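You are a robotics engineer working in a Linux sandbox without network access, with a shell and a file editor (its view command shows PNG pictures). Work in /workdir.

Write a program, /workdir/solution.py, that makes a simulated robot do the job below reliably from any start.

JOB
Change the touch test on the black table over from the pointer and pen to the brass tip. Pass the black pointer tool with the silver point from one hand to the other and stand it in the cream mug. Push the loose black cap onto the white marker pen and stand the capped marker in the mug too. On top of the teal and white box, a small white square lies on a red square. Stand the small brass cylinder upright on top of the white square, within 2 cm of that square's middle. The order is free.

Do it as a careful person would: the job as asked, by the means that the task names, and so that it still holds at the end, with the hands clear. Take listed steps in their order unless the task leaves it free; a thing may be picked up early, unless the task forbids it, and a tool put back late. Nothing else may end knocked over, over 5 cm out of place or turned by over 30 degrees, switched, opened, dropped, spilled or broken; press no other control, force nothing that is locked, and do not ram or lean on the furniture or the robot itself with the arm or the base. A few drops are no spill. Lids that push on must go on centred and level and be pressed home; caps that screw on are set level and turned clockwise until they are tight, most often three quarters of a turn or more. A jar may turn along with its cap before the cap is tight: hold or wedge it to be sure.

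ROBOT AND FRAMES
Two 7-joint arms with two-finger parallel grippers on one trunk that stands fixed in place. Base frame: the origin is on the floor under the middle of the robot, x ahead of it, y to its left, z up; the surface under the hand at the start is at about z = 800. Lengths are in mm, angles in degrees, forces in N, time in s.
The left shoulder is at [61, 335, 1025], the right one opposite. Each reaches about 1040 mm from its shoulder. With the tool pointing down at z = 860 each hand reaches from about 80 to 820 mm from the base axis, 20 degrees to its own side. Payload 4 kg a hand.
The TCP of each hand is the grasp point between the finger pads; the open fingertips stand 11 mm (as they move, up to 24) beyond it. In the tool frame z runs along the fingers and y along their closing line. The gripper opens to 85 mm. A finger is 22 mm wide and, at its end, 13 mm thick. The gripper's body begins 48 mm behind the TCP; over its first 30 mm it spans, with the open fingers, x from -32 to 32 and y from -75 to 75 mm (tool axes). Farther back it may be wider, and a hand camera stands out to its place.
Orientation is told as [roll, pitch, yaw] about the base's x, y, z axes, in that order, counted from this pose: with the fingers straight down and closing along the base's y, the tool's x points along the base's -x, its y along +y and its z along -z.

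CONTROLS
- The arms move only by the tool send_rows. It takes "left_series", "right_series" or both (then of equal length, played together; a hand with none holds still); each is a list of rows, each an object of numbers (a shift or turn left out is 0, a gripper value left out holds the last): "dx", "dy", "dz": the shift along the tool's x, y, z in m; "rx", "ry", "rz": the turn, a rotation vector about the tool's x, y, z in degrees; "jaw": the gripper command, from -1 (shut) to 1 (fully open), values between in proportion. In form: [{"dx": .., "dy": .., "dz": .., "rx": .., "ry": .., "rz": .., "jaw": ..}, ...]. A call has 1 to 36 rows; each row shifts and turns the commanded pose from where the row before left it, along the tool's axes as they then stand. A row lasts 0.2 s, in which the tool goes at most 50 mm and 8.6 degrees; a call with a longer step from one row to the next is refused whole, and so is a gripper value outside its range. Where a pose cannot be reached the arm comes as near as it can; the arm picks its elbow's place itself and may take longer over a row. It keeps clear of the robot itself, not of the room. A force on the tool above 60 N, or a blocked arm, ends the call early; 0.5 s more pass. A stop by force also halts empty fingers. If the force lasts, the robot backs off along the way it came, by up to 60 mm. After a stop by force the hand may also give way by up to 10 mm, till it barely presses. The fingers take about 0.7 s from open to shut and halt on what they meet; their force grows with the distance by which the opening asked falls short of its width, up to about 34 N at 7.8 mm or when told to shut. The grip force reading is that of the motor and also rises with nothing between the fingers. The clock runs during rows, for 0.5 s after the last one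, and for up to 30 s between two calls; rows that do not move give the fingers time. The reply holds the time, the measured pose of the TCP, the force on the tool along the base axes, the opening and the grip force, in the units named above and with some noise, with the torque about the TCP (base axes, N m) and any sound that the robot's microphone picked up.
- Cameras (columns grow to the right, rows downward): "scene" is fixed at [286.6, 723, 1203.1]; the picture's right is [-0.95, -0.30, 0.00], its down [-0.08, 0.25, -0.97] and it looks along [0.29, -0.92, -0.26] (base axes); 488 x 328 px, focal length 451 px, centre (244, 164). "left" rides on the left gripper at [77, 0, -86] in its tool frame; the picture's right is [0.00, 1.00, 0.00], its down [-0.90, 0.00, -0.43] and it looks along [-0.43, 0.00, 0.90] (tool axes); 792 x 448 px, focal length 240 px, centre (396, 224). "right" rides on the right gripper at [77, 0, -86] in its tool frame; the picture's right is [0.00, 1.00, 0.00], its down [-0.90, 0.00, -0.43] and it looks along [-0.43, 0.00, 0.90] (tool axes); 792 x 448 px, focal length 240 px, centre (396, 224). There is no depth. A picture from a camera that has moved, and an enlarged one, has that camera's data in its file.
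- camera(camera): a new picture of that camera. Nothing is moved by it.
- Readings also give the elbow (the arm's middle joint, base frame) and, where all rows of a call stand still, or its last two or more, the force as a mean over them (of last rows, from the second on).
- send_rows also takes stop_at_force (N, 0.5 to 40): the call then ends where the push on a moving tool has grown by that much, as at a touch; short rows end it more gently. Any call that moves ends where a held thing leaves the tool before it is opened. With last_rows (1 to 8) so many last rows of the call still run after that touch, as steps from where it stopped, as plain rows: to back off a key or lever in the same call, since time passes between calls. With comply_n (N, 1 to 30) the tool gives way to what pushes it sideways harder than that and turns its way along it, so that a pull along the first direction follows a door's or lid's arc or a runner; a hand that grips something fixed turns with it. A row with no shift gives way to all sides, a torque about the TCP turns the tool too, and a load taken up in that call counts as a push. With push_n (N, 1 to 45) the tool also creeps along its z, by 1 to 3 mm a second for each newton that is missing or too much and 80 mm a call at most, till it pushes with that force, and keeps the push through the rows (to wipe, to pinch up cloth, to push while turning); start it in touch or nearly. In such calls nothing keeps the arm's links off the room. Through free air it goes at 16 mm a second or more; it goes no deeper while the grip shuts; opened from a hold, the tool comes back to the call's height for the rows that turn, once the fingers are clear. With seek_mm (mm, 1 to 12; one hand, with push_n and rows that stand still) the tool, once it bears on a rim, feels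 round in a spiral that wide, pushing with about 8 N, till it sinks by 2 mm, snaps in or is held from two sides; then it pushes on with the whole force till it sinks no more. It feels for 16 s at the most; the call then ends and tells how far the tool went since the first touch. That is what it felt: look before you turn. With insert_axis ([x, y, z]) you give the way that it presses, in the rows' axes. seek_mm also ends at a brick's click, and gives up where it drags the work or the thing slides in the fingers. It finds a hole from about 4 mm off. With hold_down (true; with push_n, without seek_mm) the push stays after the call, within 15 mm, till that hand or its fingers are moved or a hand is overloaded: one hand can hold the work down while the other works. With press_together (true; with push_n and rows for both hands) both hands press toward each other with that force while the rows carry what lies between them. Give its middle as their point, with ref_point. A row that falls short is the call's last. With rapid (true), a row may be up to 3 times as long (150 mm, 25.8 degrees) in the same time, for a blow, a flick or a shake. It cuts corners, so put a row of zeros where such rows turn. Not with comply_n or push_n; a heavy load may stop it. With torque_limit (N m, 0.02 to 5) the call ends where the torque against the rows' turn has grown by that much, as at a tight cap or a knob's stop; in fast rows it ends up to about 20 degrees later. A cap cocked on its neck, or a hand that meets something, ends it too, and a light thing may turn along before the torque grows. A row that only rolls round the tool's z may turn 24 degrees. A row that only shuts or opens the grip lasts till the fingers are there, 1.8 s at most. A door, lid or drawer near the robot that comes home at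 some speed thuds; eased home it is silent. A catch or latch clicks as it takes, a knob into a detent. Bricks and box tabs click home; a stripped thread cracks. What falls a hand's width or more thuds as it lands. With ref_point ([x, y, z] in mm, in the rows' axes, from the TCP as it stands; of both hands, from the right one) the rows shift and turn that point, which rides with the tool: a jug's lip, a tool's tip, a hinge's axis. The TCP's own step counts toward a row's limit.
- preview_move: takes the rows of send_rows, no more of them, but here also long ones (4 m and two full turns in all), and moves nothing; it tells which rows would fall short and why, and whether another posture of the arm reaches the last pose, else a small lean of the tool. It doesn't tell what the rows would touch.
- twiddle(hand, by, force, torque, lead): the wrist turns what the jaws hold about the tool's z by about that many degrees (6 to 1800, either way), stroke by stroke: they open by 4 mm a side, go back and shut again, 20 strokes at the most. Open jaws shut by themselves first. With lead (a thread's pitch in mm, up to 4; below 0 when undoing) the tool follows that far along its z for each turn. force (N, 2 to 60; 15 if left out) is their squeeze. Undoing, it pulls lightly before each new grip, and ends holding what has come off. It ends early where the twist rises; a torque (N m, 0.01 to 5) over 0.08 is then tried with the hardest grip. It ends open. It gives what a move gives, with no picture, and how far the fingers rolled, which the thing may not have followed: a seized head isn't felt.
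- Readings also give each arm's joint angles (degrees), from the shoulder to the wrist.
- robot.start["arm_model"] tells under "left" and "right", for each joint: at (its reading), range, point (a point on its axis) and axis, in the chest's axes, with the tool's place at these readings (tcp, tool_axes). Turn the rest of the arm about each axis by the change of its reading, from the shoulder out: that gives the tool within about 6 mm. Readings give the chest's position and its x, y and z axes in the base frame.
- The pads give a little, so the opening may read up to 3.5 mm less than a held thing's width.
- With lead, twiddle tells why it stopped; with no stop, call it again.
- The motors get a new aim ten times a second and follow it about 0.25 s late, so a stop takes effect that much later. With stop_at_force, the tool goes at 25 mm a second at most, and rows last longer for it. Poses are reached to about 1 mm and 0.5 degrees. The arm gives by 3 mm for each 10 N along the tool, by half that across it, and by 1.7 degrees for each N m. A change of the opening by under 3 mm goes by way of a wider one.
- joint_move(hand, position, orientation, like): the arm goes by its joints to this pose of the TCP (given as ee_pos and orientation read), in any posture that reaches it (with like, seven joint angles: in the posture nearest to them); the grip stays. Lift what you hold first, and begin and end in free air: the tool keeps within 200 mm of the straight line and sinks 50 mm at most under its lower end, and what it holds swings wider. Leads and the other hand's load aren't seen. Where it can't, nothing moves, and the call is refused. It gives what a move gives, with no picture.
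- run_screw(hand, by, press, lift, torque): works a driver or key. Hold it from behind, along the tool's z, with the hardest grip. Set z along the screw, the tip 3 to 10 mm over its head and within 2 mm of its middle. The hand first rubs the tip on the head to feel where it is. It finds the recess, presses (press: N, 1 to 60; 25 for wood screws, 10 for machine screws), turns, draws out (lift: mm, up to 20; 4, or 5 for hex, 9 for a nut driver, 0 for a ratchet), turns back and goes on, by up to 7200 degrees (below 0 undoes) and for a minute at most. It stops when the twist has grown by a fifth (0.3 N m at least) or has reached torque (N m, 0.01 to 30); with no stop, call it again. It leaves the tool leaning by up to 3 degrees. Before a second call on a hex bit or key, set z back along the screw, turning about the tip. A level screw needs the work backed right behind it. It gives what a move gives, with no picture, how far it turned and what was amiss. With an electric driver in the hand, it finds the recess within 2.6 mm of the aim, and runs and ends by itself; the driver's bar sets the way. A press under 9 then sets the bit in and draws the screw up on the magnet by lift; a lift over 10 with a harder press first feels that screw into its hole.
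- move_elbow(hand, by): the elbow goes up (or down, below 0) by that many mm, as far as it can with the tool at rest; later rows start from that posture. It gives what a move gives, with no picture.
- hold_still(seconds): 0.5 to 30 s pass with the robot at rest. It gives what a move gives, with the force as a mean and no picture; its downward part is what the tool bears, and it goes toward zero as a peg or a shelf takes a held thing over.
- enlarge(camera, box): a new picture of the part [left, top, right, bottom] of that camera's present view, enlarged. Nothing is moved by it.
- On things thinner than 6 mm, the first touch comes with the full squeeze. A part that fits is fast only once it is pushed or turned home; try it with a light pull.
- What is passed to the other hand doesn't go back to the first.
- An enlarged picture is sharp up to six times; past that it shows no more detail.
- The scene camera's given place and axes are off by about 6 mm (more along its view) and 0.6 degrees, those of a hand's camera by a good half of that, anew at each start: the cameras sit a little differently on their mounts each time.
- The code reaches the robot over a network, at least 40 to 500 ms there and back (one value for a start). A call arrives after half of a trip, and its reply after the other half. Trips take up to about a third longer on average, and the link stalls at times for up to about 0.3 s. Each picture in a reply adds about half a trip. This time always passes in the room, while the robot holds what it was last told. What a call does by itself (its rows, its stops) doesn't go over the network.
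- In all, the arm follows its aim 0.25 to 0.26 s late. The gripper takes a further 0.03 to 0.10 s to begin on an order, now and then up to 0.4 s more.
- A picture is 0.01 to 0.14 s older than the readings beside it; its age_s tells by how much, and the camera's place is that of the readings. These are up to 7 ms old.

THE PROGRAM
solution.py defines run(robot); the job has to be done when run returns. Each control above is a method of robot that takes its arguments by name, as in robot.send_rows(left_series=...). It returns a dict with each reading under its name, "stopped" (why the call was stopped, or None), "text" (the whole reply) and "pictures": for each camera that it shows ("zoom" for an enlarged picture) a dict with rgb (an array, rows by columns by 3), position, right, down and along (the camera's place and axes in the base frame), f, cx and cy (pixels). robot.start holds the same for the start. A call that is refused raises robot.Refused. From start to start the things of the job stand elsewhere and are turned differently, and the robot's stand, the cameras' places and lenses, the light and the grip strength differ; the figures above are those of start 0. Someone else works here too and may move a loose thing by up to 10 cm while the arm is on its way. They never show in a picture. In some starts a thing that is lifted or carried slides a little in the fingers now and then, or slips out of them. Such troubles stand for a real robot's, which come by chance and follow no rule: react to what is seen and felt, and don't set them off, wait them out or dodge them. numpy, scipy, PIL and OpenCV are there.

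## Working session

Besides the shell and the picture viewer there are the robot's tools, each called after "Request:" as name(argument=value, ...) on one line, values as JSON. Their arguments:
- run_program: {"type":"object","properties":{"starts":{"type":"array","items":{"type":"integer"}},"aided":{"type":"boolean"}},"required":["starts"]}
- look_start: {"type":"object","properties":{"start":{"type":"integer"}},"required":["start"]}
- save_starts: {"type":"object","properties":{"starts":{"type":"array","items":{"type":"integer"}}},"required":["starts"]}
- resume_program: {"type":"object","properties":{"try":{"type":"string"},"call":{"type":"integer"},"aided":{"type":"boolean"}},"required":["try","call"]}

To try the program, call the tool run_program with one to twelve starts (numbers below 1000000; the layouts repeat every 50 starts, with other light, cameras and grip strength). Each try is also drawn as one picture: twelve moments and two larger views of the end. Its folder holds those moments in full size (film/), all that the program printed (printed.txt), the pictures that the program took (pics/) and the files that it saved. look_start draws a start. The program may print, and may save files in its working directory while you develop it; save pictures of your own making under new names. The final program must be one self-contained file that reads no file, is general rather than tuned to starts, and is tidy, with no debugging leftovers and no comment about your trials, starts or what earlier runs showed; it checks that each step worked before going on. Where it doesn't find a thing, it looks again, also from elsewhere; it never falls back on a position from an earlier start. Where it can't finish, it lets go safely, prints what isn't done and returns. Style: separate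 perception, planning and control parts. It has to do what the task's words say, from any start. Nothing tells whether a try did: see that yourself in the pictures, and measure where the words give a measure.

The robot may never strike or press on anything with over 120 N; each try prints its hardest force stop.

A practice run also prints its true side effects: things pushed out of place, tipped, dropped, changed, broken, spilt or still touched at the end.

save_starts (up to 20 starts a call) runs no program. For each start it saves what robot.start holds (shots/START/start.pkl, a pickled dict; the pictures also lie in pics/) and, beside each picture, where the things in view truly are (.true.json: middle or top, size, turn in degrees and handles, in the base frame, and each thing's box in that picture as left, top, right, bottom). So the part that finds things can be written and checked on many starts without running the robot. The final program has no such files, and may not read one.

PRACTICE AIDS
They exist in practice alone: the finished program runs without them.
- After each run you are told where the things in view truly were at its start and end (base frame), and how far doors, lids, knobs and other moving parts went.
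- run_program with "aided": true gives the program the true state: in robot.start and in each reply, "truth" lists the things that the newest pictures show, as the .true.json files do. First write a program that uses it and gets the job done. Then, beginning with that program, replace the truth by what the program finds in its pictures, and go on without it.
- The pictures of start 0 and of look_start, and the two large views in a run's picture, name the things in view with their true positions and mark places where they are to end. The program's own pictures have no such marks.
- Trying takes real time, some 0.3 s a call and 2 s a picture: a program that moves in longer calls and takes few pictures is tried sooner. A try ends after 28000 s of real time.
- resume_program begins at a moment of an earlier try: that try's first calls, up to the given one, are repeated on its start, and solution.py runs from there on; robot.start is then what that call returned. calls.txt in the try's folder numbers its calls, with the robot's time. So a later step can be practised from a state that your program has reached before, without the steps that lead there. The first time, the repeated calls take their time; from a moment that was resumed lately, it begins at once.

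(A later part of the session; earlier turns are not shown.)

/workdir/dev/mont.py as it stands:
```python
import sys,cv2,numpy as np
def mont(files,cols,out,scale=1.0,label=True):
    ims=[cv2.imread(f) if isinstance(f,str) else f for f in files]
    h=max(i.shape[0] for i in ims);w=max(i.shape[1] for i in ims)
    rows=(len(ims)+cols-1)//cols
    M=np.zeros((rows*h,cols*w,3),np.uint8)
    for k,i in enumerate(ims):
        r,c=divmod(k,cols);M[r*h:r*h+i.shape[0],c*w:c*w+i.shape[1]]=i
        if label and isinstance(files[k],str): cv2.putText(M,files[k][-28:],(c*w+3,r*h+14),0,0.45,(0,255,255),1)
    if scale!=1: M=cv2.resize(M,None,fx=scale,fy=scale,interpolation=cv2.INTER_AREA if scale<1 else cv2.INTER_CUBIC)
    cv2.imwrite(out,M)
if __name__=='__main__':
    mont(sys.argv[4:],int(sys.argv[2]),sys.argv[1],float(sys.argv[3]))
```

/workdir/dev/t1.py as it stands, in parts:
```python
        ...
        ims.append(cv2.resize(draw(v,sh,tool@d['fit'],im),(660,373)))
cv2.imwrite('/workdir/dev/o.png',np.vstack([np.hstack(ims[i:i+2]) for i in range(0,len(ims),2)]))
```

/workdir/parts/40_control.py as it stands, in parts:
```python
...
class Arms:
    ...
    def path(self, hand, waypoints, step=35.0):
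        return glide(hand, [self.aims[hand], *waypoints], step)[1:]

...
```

Request:
run_program(starts=[30,31,32,33,34,35,36,37,38,39])

```text
start 30: the program ran to its end; ended at 414 s after 224 calls; force stops 0; side effects: none; picture: runs/038_start30/film.png
truly, at the start (base frame, mm): black pointer tool middle [482.0, 29.0, 811.0], turned 9.0 degrees; mug middle [659.0, -256.0, 847.0], turned -164.0 degrees; white marker pen middle [572.0, -86.0, 808.0], turned -2.0 degrees; brass test cylinder middle [646.0, -111.0, 820.0], turned -103.0 degrees; white square middle [640.0, 240.0, 894.0], turned 0.0 degrees; red test square middle [640.0, 240.0, 886.0], turned 0.0 degrees; black marker cap middle [449.0, -130.0, 821.0], turned 0.0 degrees; lamp head middle [648.0, 335.0, 1375.0], turned to 0.0 degrees (shut -25.0, open 25.0); teal and white box middle [653.0, 267.0, 840.0], turned -1.0 degrees; camera lead middle [828.0, 239.0, 1028.0]; lower lamp arm middle [598.0, 563.0, 1084.0], turned to 0.0 degrees (shut -20.0, open 20.0)
truly, at the end (base frame, mm): black pointer tool middle [665.0, -241.0, 865.0], turned -36.0 degrees; mug middle [659.0, -256.0, 847.0], turned -164.0 degrees; white marker pen middle [690.0, -243.0, 871.0], turned 37.0 degrees; brass test cylinder middle [640.0, 240.0, 917.0], turned -14.0 degrees; white square middle [640.0, 240.0, 894.0], turned 0.0 degrees; red test square middle [640.0, 240.0, 886.0], turned 0.0 degrees; teal and white box middle [653.0, 267.0, 840.0], turned -1.0 degrees; black marker cap middle [689.0, -243.0, 928.0], turned 13.0 degrees; lamp swivel foot middle [658.0, 478.0, 890.0], turned to 0.0 degrees (shut -60.0, open 60.0); lower lamp arm middle [598.0, 563.0, 1084.0], turned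 to 0.0 degrees (shut -20.0, open 20.0); camera lead middle [828.0, 239.0, 1028.0]
truly, parts that move: lamp head turns from -25 (shut) to 25 (open) degrees: 0 at the start, 0 to 0 on the way, 0 at the end; lower lamp arm turns from -20 (shut) to 20 (open) degrees: 0 at the start, 0 to 0 on the way, 0 at the end; lamp swivel foot turns from -60 (shut) to 60 (open) degrees: 0 at the start, 0 to 0 on the way, 0 at the end; upper lamp arm turns from -25 (shut) to 25 (open) degrees: 0 at the start, 0 to 0 on the way, 0 at the end
Trouble: the left hand did not get through: stopped in row 16 (left hand): the held thing left the tool; the commanded pose is now the measured one
Done.

start 31: the program ran to its end; ended at 385 s after 201 calls; force stops 0; side effects: none; picture: runs/038_start31/film.png
truly, at the start (base frame, mm): black pointer tool middle [688.0, -3.0, 811.0], turned -55.0 degrees; mug middle [526.0, -243.0, 847.0], turned -103.0 degrees; white marker pen middle [572.0, -86.0, 808.0], turned -2.0 degrees; brass test cylinder middle [490.0, 163.0, 820.0], turned 178.0 degrees; white square middle [640.0, 240.0, 894.0], turned 0.0 degrees; red test square middle [640.0, 240.0, 886.0], turned 0.0 degrees; lamp head middle [648.0, 335.0, 1375.0], turned to 0.0 degrees (shut -25.0, open 25.0); teal and white box middle [653.0, 267.0, 840.0], turned -1.0 degrees; black marker cap middle [449.0, -130.0, 821.0], turned 0.0 degrees; camera lead middle [828.0, 239.0, 1028.0]; lower lamp arm middle [598.0, 563.0, 1084.0], turned to 0.0 degrees (shut -20.0, open 20.0); upper lamp arm middle [593.0, 569.0, 1245.0], turned to 0.0 degrees (shut -25.0, open 25.0)
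truly, at the end (base frame, mm): black pointer tool middle [539.0, -212.0, 865.0], turned -117.0 degrees; mug middle [526.0, -243.0, 847.0], turned -103.0 degrees; white marker pen middle [514.0, -226.0, 871.0], turned 65.0 degrees; brass test cylinder middle [641.0, 240.0, 917.0], turned -176.0 degrees; white square middle [640.0, 240.0, 894.0], turned 0.0 degrees; black marker cap middle [513.0, -227.0, 928.0], turned 27.0 degrees; red test square middle [640.0, 240.0, 886.0], turned 0.0 degrees; teal and white box middle [653.0, 267.0, 840.0], turned -1.0 degrees; lamp swivel foot middle [658.0, 478.0, 890.0], turned to 0.0 degrees (shut -60.0, open 60.0); lower lamp arm middle [598.0, 563.0, 1084.0], turned to 0.0 degrees (shut -20.0, open 20.0); camera lead middle [828.0, 239.0, 1028.0]; upper lamp arm middle [593.0, 569.0, 1245.0], turned to 0.0 degrees (shut -25.0, open 25.0)
truly, parts that move: lamp head turns from -25 (shut) to 25 (open) degrees: 0 at the start, 0 to 0 on the way, 0 at the end; lower lamp arm turns from -20 (shut) to 20 (open) degrees: 0 at the start, 0 to 0 on the way, 0 at the end; upper lamp arm turns from -25 (shut) to 25 (open) degrees: 0 at the start, 0 to 0 on the way, 0 at the end; lamp swivel foot turns from -60 (shut) to 60 (open) degrees: 0 at the start, 0 to 0 on the way, 0 at the end
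Trouble: the left hand did not get through: stopped in row 31 (left hand): the held thing left the tool; the commanded pose is now the measured one
Done.

start 32: the program ran to its end; ended at 401 s after 191 calls; force stops 0; side effects: none; picture: runs/038_start32/film.png
truly, at the start (base frame, mm): black pointer tool middle [874.0, 68.0, 811.0], turned -86.0 degrees; mug middle [606.0, -232.0, 847.0], turned 19.0 degrees; white marker pen middle [572.0, -36.0, 808.0], turned -2.0 degrees; brass test cylinder middle [626.0, -96.0, 820.0], turned 128.0 degrees; white square middle [640.0, 290.0, 894.0], turned 0.0 degrees; black marker cap middle [449.0, -80.0, 821.0], turned 0.0 degrees; lamp head middle [648.0, 385.0, 1375.0], turned to 0.0 degrees (shut -25.0, open 25.0); red test square middle [640.0, 290.0, 886.0], turned 0.0 degrees
truly, at the end (base frame, mm): black pointer tool middle [598.0, -224.0, 865.0], turned -119.0 degrees; mug middle [606.0, -232.0, 847.0], turned 19.0 degrees; white marker pen middle [568.0, -241.0, 871.0], turned 51.0 degrees; brass test cylinder middle [641.0, 291.0, 917.0], turned 171.0 degrees; white square middle [641.0, 290.0, 894.0], turned 0.0 degrees; black marker cap middle [567.0, -241.0, 928.0], turned -1.0 degrees; red test square middle [640.0, 290.0, 886.0], turned 0.0 degrees; teal and white box middle [653.0, 317.0, 840.0], turned -1.0 degrees; lamp swivel foot middle [658.0, 528.0, 890.0], turned to 0.0 degrees (shut -60.0, open 60.0); lower lamp arm middle [598.0, 613.0, 1084.0], turned to 0.0 degrees (shut -20.0, open 20.0); camera lead middle [828.0, 289.0, 1028.0]
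truly, parts that move: lamp head turns from -25 (shut) to 25 (open) degrees: 0 at the start, 0 to 0 on the way, 0 at the end; lamp swivel foot turns from -60 (shut) to 60 (open) degrees: 0 at the start, 0 to 0 on the way, 0 at the end; lower lamp arm turns from -20 (shut) to 20 (open) degrees: 0 at the start, 0 to 0 on the way, 0 at the end
Done.

start 33: the program ran to its end; ended at 351 s after 190 calls; force stops 0; side effects: none; picture: runs/038_start33/film.png
truly, at the start (base frame, mm): black pointer tool middle [847.0, 36.0, 811.0], turned 84.0 degrees; mug middle [652.0, -250.0, 847.0], turned 24.0 degrees; white marker pen middle [572.0, -86.0, 808.0], turned -2.0 degrees; brass test cylinder middle [490.0, 132.0, 820.0], turned 33.0 degrees; white square middle [640.0, 240.0, 894.0], turned 0.0 degrees; black marker cap middle [449.0, -130.0, 821.0], turned 0.0 degrees; red test square middle [640.0, 240.0, 886.0], turned 0.0 degrees; teal and white box middle [653.0, 267.0, 840.0], turned -1.0 degrees; lamp head middle [648.0, 335.0, 1375.0], turned to 0.0 degrees (shut -25.0, open 25.0); camera lead middle [828.0, 239.0, 1028.0]; lower lamp arm middle [598.0, 563.0, 1084.0], turned to 0.0 degrees (shut -20.0, open 20.0); upper lamp arm middle [593.0, 569.0, 1245.0], turned to 0.0 degrees (shut -25.0, open 25.0); lamp swivel foot middle [658.0, 478.0, 890.0], turned to 0.0 degrees (shut -60.0, open 60.0)
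truly, at the end (base frame, mm): black pointer tool middle [627.0, -244.0, 865.0], turned -69.0 degrees; mug middle [652.0, -250.0, 847.0], turned 24.0 degrees; white marker pen middle [625.0, -276.0, 871.0], turned 36.0 degrees; brass test cylinder middle [641.0, 241.0, 917.0], turned 43.0 degrees; white square middle [641.0, 240.0, 894.0], turned 0.0 degrees; black marker cap middle [624.0, -276.0, 928.0], turned -1.0 degrees; red test square middle [640.0, 240.0, 886.0], turned 0.0 degrees; teal and white box middle [653.0, 267.0, 840.0], turned -1.0 degrees; lamp swivel foot middle [658.0, 478.0, 890.0], turned to 0.0 degrees (shut -60.0, open 60.0); lower lamp arm middle [598.0, 563.0, 1084.0], turned to 0.0 degrees (shut -20.0, open 20.0); camera lead middle [828.0, 239.0, 1028.0]; upper lamp arm middle [593.0, 569.0, 1245.0], turned to 0.0 degrees (shut -25.0, open 25.0)
truly, parts that move: lamp head turns from -25 (shut) to 25 (open) degrees: 0 at the start, 0 to 0 on the way, 0 at the end; lower lamp arm turns from -20 (shut) to 20 (open) degrees: 0 at the start, 0 to 0 on the way, 0 at the end; upper lamp arm turns from -25 (shut) to 25 (open) degrees: 0 at the start, 0 to 0 on the way, 0 at the end; lamp swivel foot turns from -60 (shut) to 60 (open) degrees: 0 at the start, 0 to 0 on the way, 0 at the end
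Done.

start 34: the program ran to its end; ended at 389 s after 195 calls; force stops 0; side effects: none; picture: runs/038_start34/film.png
truly, at the start (base frame, mm): black pointer tool middle [882.0, 57.0, 811.0], turned 111.0 degrees; mug middle [709.0, -225.0, 847.0], turned 36.0 degrees; white marker pen middle [572.0, -86.0, 808.0], turned -2.0 degrees; brass test cylinder middle [384.0, 94.0, 820.0], turned 121.0 degrees; white square middle [640.0, 240.0, 894.0], turned 0.0 degrees; black marker cap middle [449.0, -130.0, 821.0], turned 0.0 degrees; red test square middle [640.0, 240.0, 886.0], turned 0.0 degrees; teal and white box middle [653.0, 267.0, 840.0], turned -1.0 degrees; camera lead middle [828.0, 239.0, 1028.0]; lamp head middle [648.0, 335.0, 1375.0], turned to 0.0 degrees (shut -25.0, open 25.0)
truly, at the end (base frame, mm): black pointer tool middle [709.0, -228.0, 866.0], turned -156.0 degrees; mug middle [709.0, -225.0, 847.0], turned 36.0 degrees; white marker pen middle [674.0, -225.0, 871.0], turned 49.0 degrees; brass test cylinder middle [638.0, 237.0, 917.0], turned -12.0 degrees; white square middle [640.0, 240.0, 894.0], turned 0.0 degrees; red test square middle [640.0, 240.0, 886.0], turned 0.0 degrees; teal and white box middle [653.0, 267.0, 840.0], turned -1.0 degrees; black marker cap middle [664.0, -220.0, 927.0], turned 27.0 degrees; lamp swivel foot middle [658.0, 478.0, 890.0], turned to 0.0 degrees (shut -60.0, open 60.0); lower lamp arm middle [598.0, 563.0, 1084.0], turned to 0.0 degrees (shut -20.0, open 20.0); camera lead middle [828.0, 239.0, 1028.0]
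truly, parts that move: lamp head turns from -25 (shut) to 25 (open) degrees: 0 at the start, 0 to 0 on the way, 0 at the end; lamp swivel foot turns from -60 (shut) to 60 (open) degrees: 0 at the start, 0 to 0 on the way, 0 at the end; lower lamp arm turns from -20 (shut) to 20 (open) degrees: 0 at the start, 0 to 0 on the way, 0 at the end; upper lamp arm turns from -25 (shut) to 25 (open) degrees: 0 at the start, 0 to 0 on the way, 0 at the end
Trouble: the brass cylinder is no longer where it was
Done.

start 35: the program ran to its end; ended at 326 s after 184 calls; force stops 0; side effects: none; picture: runs/038_start35/film.png
truly, at the start (base frame, mm): black pointer tool middle [545.0, -1.0, 811.0], turned -84.0 degrees; mug middle [787.0, -33.0, 847.0], turned -43.0 degrees; white marker pen middle [622.0, -86.0, 808.0], turned -2.0 degrees; brass test cylinder middle [517.0, -184.0, 820.0], turned -53.0 degrees; white square middle [690.0, 240.0, 894.0], turned 0.0 degrees; black marker cap middle [499.0, -130.0, 821.0], turned 0.0 degrees; red test square middle [690.0, 240.0, 886.0], turned 0.0 degrees
truly, at the end (base frame, mm): black pointer tool middle [760.0, -26.0, 865.0], turned 9.0 degrees; mug middle [787.0, -33.0, 847.0], turned -43.0 degrees; white marker pen middle [785.0, -2.0, 871.0], turned 62.0 degrees; brass test cylinder middle [691.0, 241.0, 917.0], turned -23.0 degrees; white square middle [690.0, 240.0, 894.0], turned 0.0 degrees; red test square middle [690.0, 240.0, 886.0], turned 0.0 degrees; teal and white box middle [703.0, 267.0, 840.0], turned -1.0 degrees; lamp swivel foot middle [708.0, 478.0, 890.0], turned to 0.0 degrees (shut -60.0, open 60.0); lower lamp arm middle [648.0, 563.0, 1084.0], turned to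 0.0 degrees (shut -20.0, open 20.0); camera lead middle [878.0, 239.0, 1028.0]; upper lamp arm middle [643.0, 569.0, 1245.0], turned to 0.0 degrees (shut -25.0, open 25.0); black marker cap middle [789.0, 8.0, 927.0], turned 29.0 degrees
truly, parts that move: lamp swivel foot turns from -60 (shut) to 60 (open) degrees: 0 at the start, 0 to 0 on the way, 0 at the end; lower lamp arm turns from -20 (shut) to 20 (open) degrees: 0 at the start, 0 to 0 on the way, 0 at the end; lamp head turns from -25 (shut) to 25 (open) degrees: 0 at the start, 0 to 0 on the way, 0 at the end; upper lamp arm turns from -25 (shut) to 25 (open) degrees: 0 at the start, 0 to 0 on the way, 0 at the end
Done.

start 36: the program ran to its end; ended at 308 s after 180 calls; force stops 0; side effects: none; picture: runs/038_start36/film.png
truly, at the start (base frame, mm): black pointer tool middle [870.0, 132.0, 811.0], turned 127.0 degrees; mug middle [704.0, -155.0, 847.0], turned 12.0 degrees; white marker pen middle [572.0, -36.0, 808.0], turned -2.0 degrees; brass test cylinder middle [407.0, 11.0, 820.0], turned -8.0 degrees; white square middle [640.0, 290.0, 894.0], turned 0.0 degrees; black marker cap middle [449.0, -80.0, 821.0], turned 0.0 degrees; lamp head middle [648.0, 385.0, 1375.0], turned to 0.0 degrees (shut -25.0, open 25.0)
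truly, at the end (base frame, mm): black pointer tool middle [699.0, -165.0, 865.0], turned 162.0 degrees; mug middle [703.0, -155.0, 847.0], turned 12.0 degrees; white marker pen middle [675.0, -149.0, 871.0], turned 40.0 degrees; brass test cylinder middle [640.0, 291.0, 917.0], turned -9.0 degrees; white square middle [640.0, 290.0, 894.0], turned 0.0 degrees; red test square middle [640.0, 290.0, 886.0], turned 0.0 degrees; teal and white box middle [653.0, 317.0, 840.0], turned -1.0 degrees; black marker cap middle [673.0, -149.0, 928.0], turned -11.0 degrees; lamp swivel foot middle [658.0, 528.0, 890.0], turned to 0.0 degrees (shut -60.0, open 60.0); lower lamp arm middle [598.0, 613.0, 1084.0], turned to 0.0 degrees (shut -20.0, open 20.0); camera lead middle [828.0, 289.0, 1028.0]
truly, parts that move: lamp head turns from -25 (shut) to 25 (open) degrees: 0 at the start, 0 to 0 on the way, 0 at the end; lamp swivel foot turns from -60 (shut) to 60 (open) degrees: 0 at the start, 0 to 0 on the way, 0 at the end; lower lamp arm turns from -20 (shut) to 20 (open) degrees: 0 at the start, 0 to 0 on the way, 0 at the end; upper lamp arm turns from -25 (shut) to 25 (open) degrees: 0 at the start, 0 to 0 on the way, 0 at the end
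Done.

start 37: the program ran to its end; ended at 340 s after 196 calls; force stops 0; side effects: none; picture: runs/038_start37/film.png
truly, at the start (base frame, mm): black pointer tool middle [715.0, 6.0, 811.0], turned 87.0 degrees; mug middle [742.0, -149.0, 847.0], turned 46.0 degrees; white marker pen middle [572.0, -86.0, 808.0], turned -2.0 degrees; brass test cylinder middle [386.0, 23.0, 820.0], turned 85.0 degrees; white square middle [640.0, 240.0, 894.0], turned 0.0 degrees; black marker cap middle [449.0, -130.0, 821.0], turned 0.0 degrees; red test square middle [640.0, 240.0, 886.0], turned 0.0 degrees; lamp head middle [648.0, 335.0, 1375.0], turned to 0.0 degrees (shut -25.0, open 25.0); teal and white box middle [653.0, 267.0, 840.0], turned -1.0 degrees
truly, at the end (base frame, mm): black pointer tool middle [719.0, -150.0, 865.0], turned -33.0 degrees; mug middle [742.0, -149.0, 847.0], turned 46.0 degrees; white marker pen middle [720.0, -179.0, 871.0], turned 26.0 degrees; brass test cylinder middle [643.0, 241.0, 917.0], turned 135.0 degrees; white square middle [640.0, 240.0, 894.0], turned 0.0 degrees; red test square middle [640.0, 240.0, 886.0], turned 0.0 degrees; teal and white box middle [653.0, 267.0, 840.0], turned -1.0 degrees; lamp swivel foot middle [658.0, 478.0, 890.0], turned to 0.0 degrees (shut -60.0, open 60.0); black marker cap middle [719.0, -179.0, 928.0], turned 6.0 degrees; lower lamp arm middle [598.0, 563.0, 1084.0], turned to 0.0 degrees (shut -20.0, open 20.0); camera lead middle [828.0, 239.0, 1028.0]
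truly, parts that move: lamp head turns from -25 (shut) to 25 (open) degrees: 0 at the start, 0 to 0 on the way, 0 at the end; lamp swivel foot turns from -60 (shut) to 60 (open) degrees: 0 at the start, 0 to 0 on the way, 0 at the end; lower lamp arm turns from -20 (shut) to 20 (open) degrees: 0 at the start, 0 to 0 on the way, 0 at the end; upper lamp arm turns from -25 (shut) to 25 (open) degrees: 0 at the start, 0 to 0 on the way, 0 at the end
Done.

start 38: the program ran to its end; ended at 324 s after 189 calls; force stops 0; side effects: none; picture: runs/038_start38/film.png
truly, at the start (base frame, mm): black pointer tool middle [936.0, 35.0, 811.0], turned 154.0 degrees; mug middle [753.0, -177.0, 847.0], turned -21.0 degrees; white marker pen middle [622.0, -86.0, 808.0], turned -2.0 degrees; brass test cylinder middle [401.0, 10.0, 820.0], turned 53.0 degrees; white square middle [690.0, 240.0, 894.0], turned 0.0 degrees; black marker cap middle [499.0, -130.0, 821.0], turned 0.0 degrees; red test square middle [690.0, 240.0, 886.0], turned 0.0 degrees; teal and white box middle [703.0, 267.0, 840.0], turned -1.0 degrees; lamp head middle [698.0, 335.0, 1375.0], turned to 0.0 degrees (shut -25.0, open 25.0)
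truly, at the end (base frame, mm): black pointer tool middle [751.0, -169.0, 865.0], turned -162.0 degrees; mug middle [753.0, -177.0, 847.0], turned -21.0 degrees; white marker pen middle [721.0, -162.0, 871.0], turned 48.0 degrees; brass test cylinder middle [690.0, 241.0, 917.0], turned 117.0 degrees; white square middle [690.0, 240.0, 894.0], turned 0.0 degrees; red test square middle [690.0, 240.0, 886.0], turned 0.0 degrees; teal and white box middle [703.0, 267.0, 840.0], turned -1.0 degrees; black marker cap middle [720.0, -163.0, 928.0], turned 27.0 degrees; lamp swivel foot middle [708.0, 478.0, 890.0], turned to 0.0 degrees (shut -60.0, open 60.0); lower lamp arm middle [648.0, 563.0, 1084.0], turned to 0.0 degrees (shut -20.0, open 20.0); camera lead middle [878.0, 239.0, 1028.0]
truly, parts that move: lamp head turns from -25 (shut) to 25 (open) degrees: 0 at the start, 0 to 0 on the way, 0 at the end; lamp swivel foot turns from -60 (shut) to 60 (open) degrees: 0 at the start, 0 to 0 on the way, 0 at the end; lower lamp arm turns from -20 (shut) to 20 (open) degrees: 0 at the start, 0 to 0 on the way, 0 at the end; upper lamp arm turns from -25 (shut) to 25 (open) degrees: 0 at the start, 0 to 0 on the way, 0 at the end
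Trouble: the brass cylinder is no longer where it was
Done.

start 39: the program ran to its end; ended at 309 s after 194 calls; force stops 0; side effects: none; picture: runs/038_start39/film.png
truly, at the start (base frame, mm): black pointer tool middle [921.0, 45.0, 811.0], turned 15.0 degrees; mug middle [685.0, -145.0, 847.0], turned -132.0 degrees; white marker pen middle [572.0, -86.0, 808.0], turned -2.0 degrees; brass test cylinder middle [784.0, 17.0, 820.0], turned -21.0 degrees; white square middle [640.0, 240.0, 894.0], turned 0.0 degrees; black marker cap middle [449.0, -130.0, 821.0], turned 0.0 degrees; lamp head middle [648.0, 335.0, 1375.0], turned to 0.0 degrees (shut -25.0, open 25.0); red test square middle [640.0, 240.0, 886.0], turned 0.0 degrees
truly, at the end (base frame, mm): black pointer tool middle [696.0, -116.0, 866.0], turned -108.0 degrees; mug middle [685.0, -145.0, 847.0], turned -132.0 degrees; white marker pen middle [687.0, -152.0, 871.0], turned 19.0 degrees; brass test cylinder middle [641.0, 243.0, 917.0], turned -11.0 degrees; white square middle [640.0, 240.0, 894.0], turned 0.0 degrees; red test square middle [640.0, 240.0, 886.0], turned 0.0 degrees; teal and white box middle [653.0, 267.0, 840.0], turned -1.0 degrees; black marker cap middle [682.0, -161.0, 927.0], turned -14.0 degrees; lamp swivel foot middle [658.0, 478.0, 890.0], turned to 0.0 degrees (shut -60.0, open 60.0); lower lamp arm middle [598.0, 563.0, 1084.0], turned to 0.0 degrees (shut -20.0, open 20.0); camera lead middle [828.0, 239.0, 1028.0]; upper lamp arm middle [593.0, 569.0, 1245.0], turned to 0.0 degrees (shut -25.0, open 25.0)
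truly, parts that move: lamp head turns from -25 (shut) to 25 (open) degrees: 0 at the start, 0 to 0 on the way, 0 at the end; lamp swivel foot turns from -60 (shut) to 60 (open) degrees: 0 at the start, 0 to 0 on the way, 0 at the end; lower lamp arm turns from -20 (shut) to 20 (open) degrees: 0 at the start, 0 to 0 on the way, 0 at the end; upper lamp arm turns from -25 (shut) to 25 (open) degrees: 0 at the start, 0 to 0 on the way, 0 at the end
Done.
```

```bash
cd /workdir; python3 - <<'E'
import cv2,numpy as np
ims=[]
for s in range(30,40):
    im=cv2.imread(f'runs/038_start{s}/film.png')[600:,:640]
    cv2.putText(im,str(s),(2,20),0,0.7,(0,0,255),2);ims.append(im)
import glob
ims=[cv2.imread(sorted(glob.glob(f'runs/038_start{s}/film/*.png'))[-1]) for s in range(30,40)]
print(ims[0].shape)
for s,im in zip(range(30,40),ims): cv2.putText(im,str(s),(2,20),0,0.7,(0,0,255),2)
import sys;sys.path.insert(0,'dev')
from mont import mont
mont(ims,4,'dev/o.png',0.85)
E
for s in 34 38; do ls runs/038_start$s/pics | grep png | head -24 | tr '\n' ' '; echo; done
```

```text
(400, 640, 3)
000_left.png 000_right.png 000_scene.png 002_left.png 003_right.png 006_left.png 007_right.png 009_left.png 010_right.png 017_right.png 018_zoom.png 024_left.png 028_left.png 029_zoom.png 043_left.png 044_right.png 045_zoom.png 046_zoom.png 047_zoom.png 048_zoom.png 062_left.png 063_zoom.png 067_left.png 068_zoom.png 
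000_left.png 000_right.png 000_scene.png 002_left.png 003_right.png 006_left.png 007_right.png 009_left.png 010_right.png 011_zoom.png 013_zoom.png 020_left.png 021_zoom.png 024_left.png 028_left.png 029_zoom.png 041_left.png 042_right.png 043_zoom.png 044_zoom.png 045_zoom.png 046_zoom.png 058_left.png 059_zoom.png 
```

View /workdir/dev/o.png

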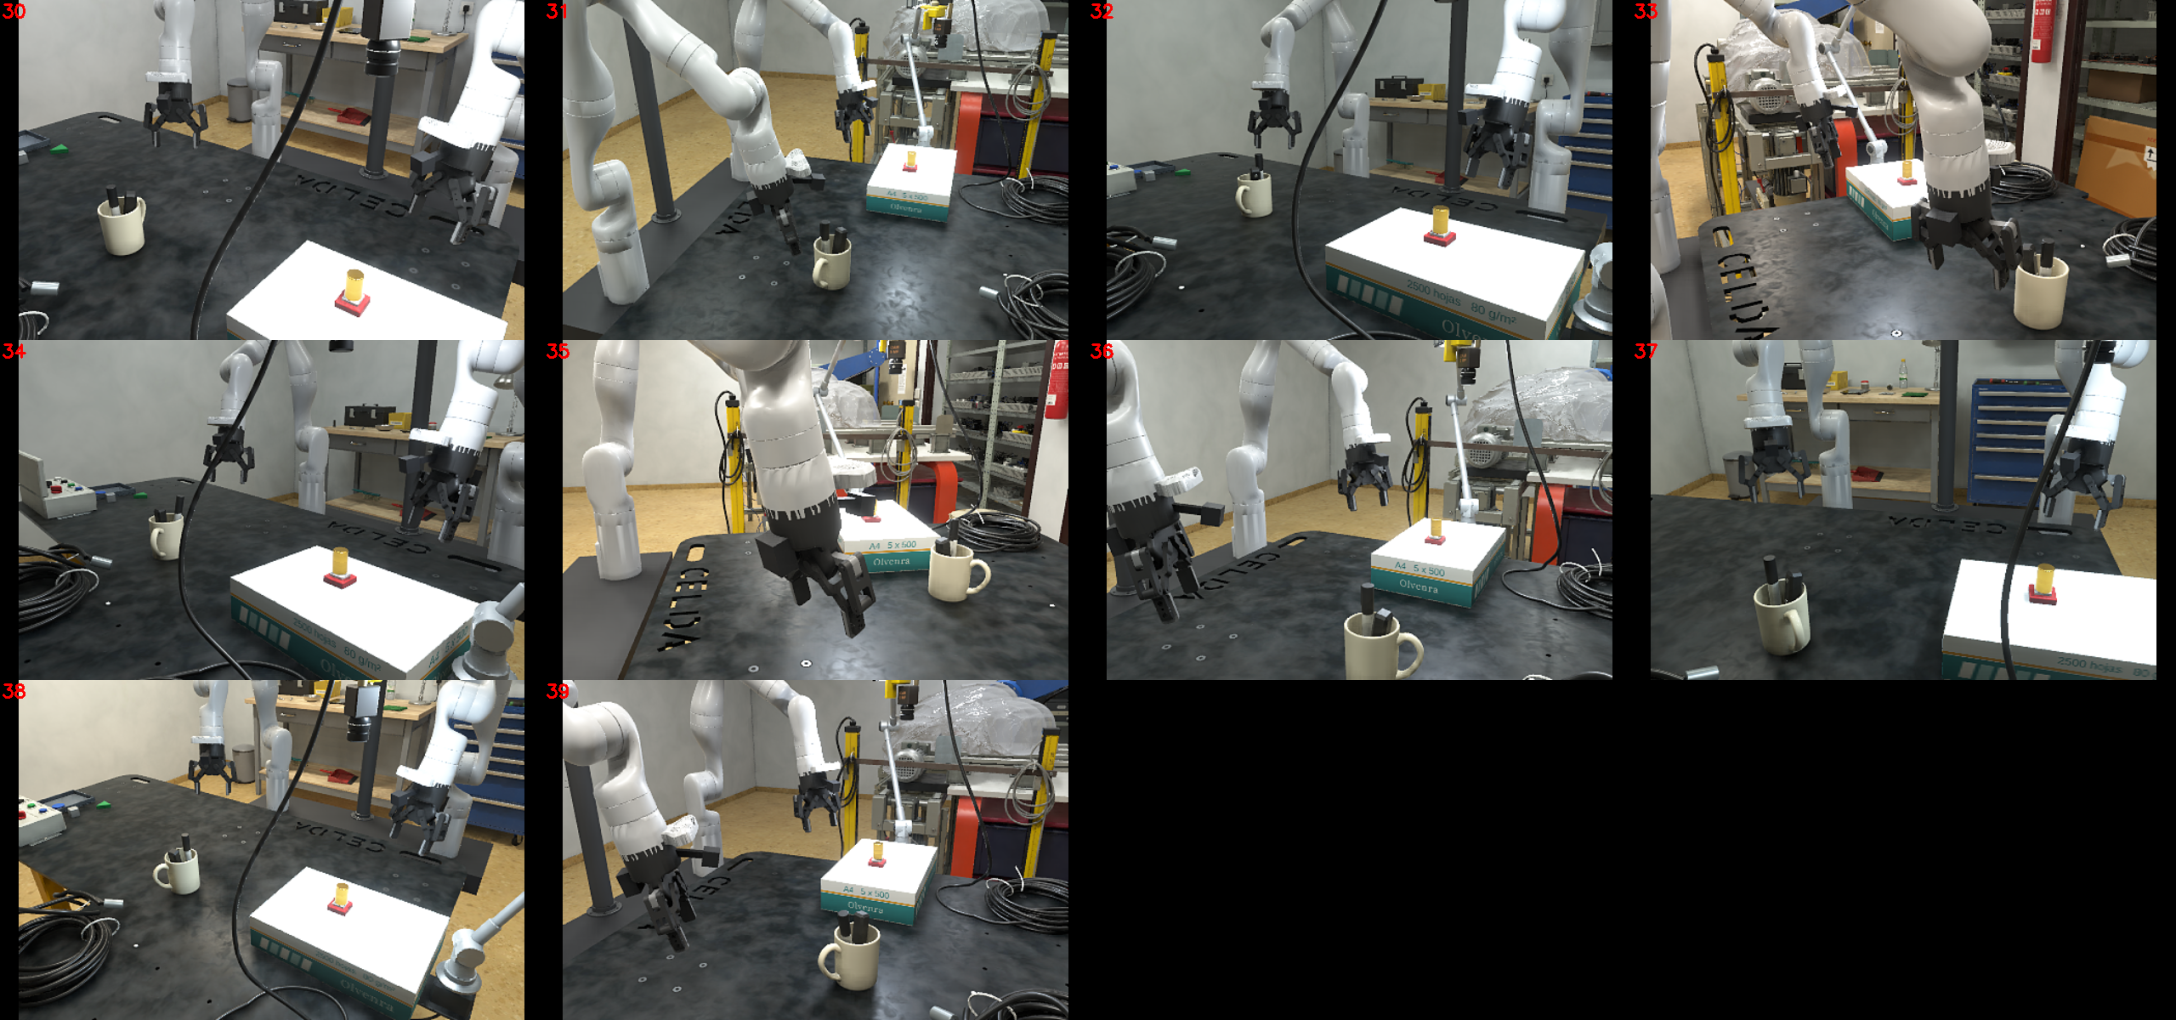

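```bash
cd /workdir/runs; python3 ../dev/mont.py ../dev/o.png 4 0.6 038_start34/pics/{000_left,002_left,017_right,018_zoom,024_left,028_left}.png 038_start38/pics/{002_left,011_zoom,013_zoom,020_left,021_zoom,024_left}.png; head -20 038_start34/calls.txt;  head -22 038_start38/calls.txt
```

```text
1 3.4 s send_rows
2 3.9 s camera
3 4.5 s camera
4 8.6 s send_rows
5 9.0 s camera
6 9.7 s camera
7 12.0 s send_rows
8 12.5 s camera
9 13.1 s camera
10 43.6 s preview_move
11 46.2 s send_rows
12 46.9 s preview_move
13 51.0 s send_rows
14 51.4 s camera
15 52.1 s enlarge
16 53.5 s preview_move
17 56.8 s send_rows
18 57.8 s preview_move
19 60.3 s send_rows
20 60.7 s camera
1 3.2 s send_rows
2 3.4 s camera
3 3.7 s camera
4 7.4 s send_rows
5 7.6 s camera
6 7.9 s camera
7 9.9 s send_rows
8 10.0 s camera
9 10.3 s camera
10 17.6 s enlarge
11 18.4 s enlarge
12 45.5 s preview_move
13 47.8 s send_rows
14 48.3 s preview_move
15 52.2 s send_rows
16 52.4 s camera
17 52.6 s enlarge
18 53.7 s preview_move
19 55.3 s send_rows
20 55.5 s camera
21 57.3 s preview_move
22 59.4 s send_rows
```

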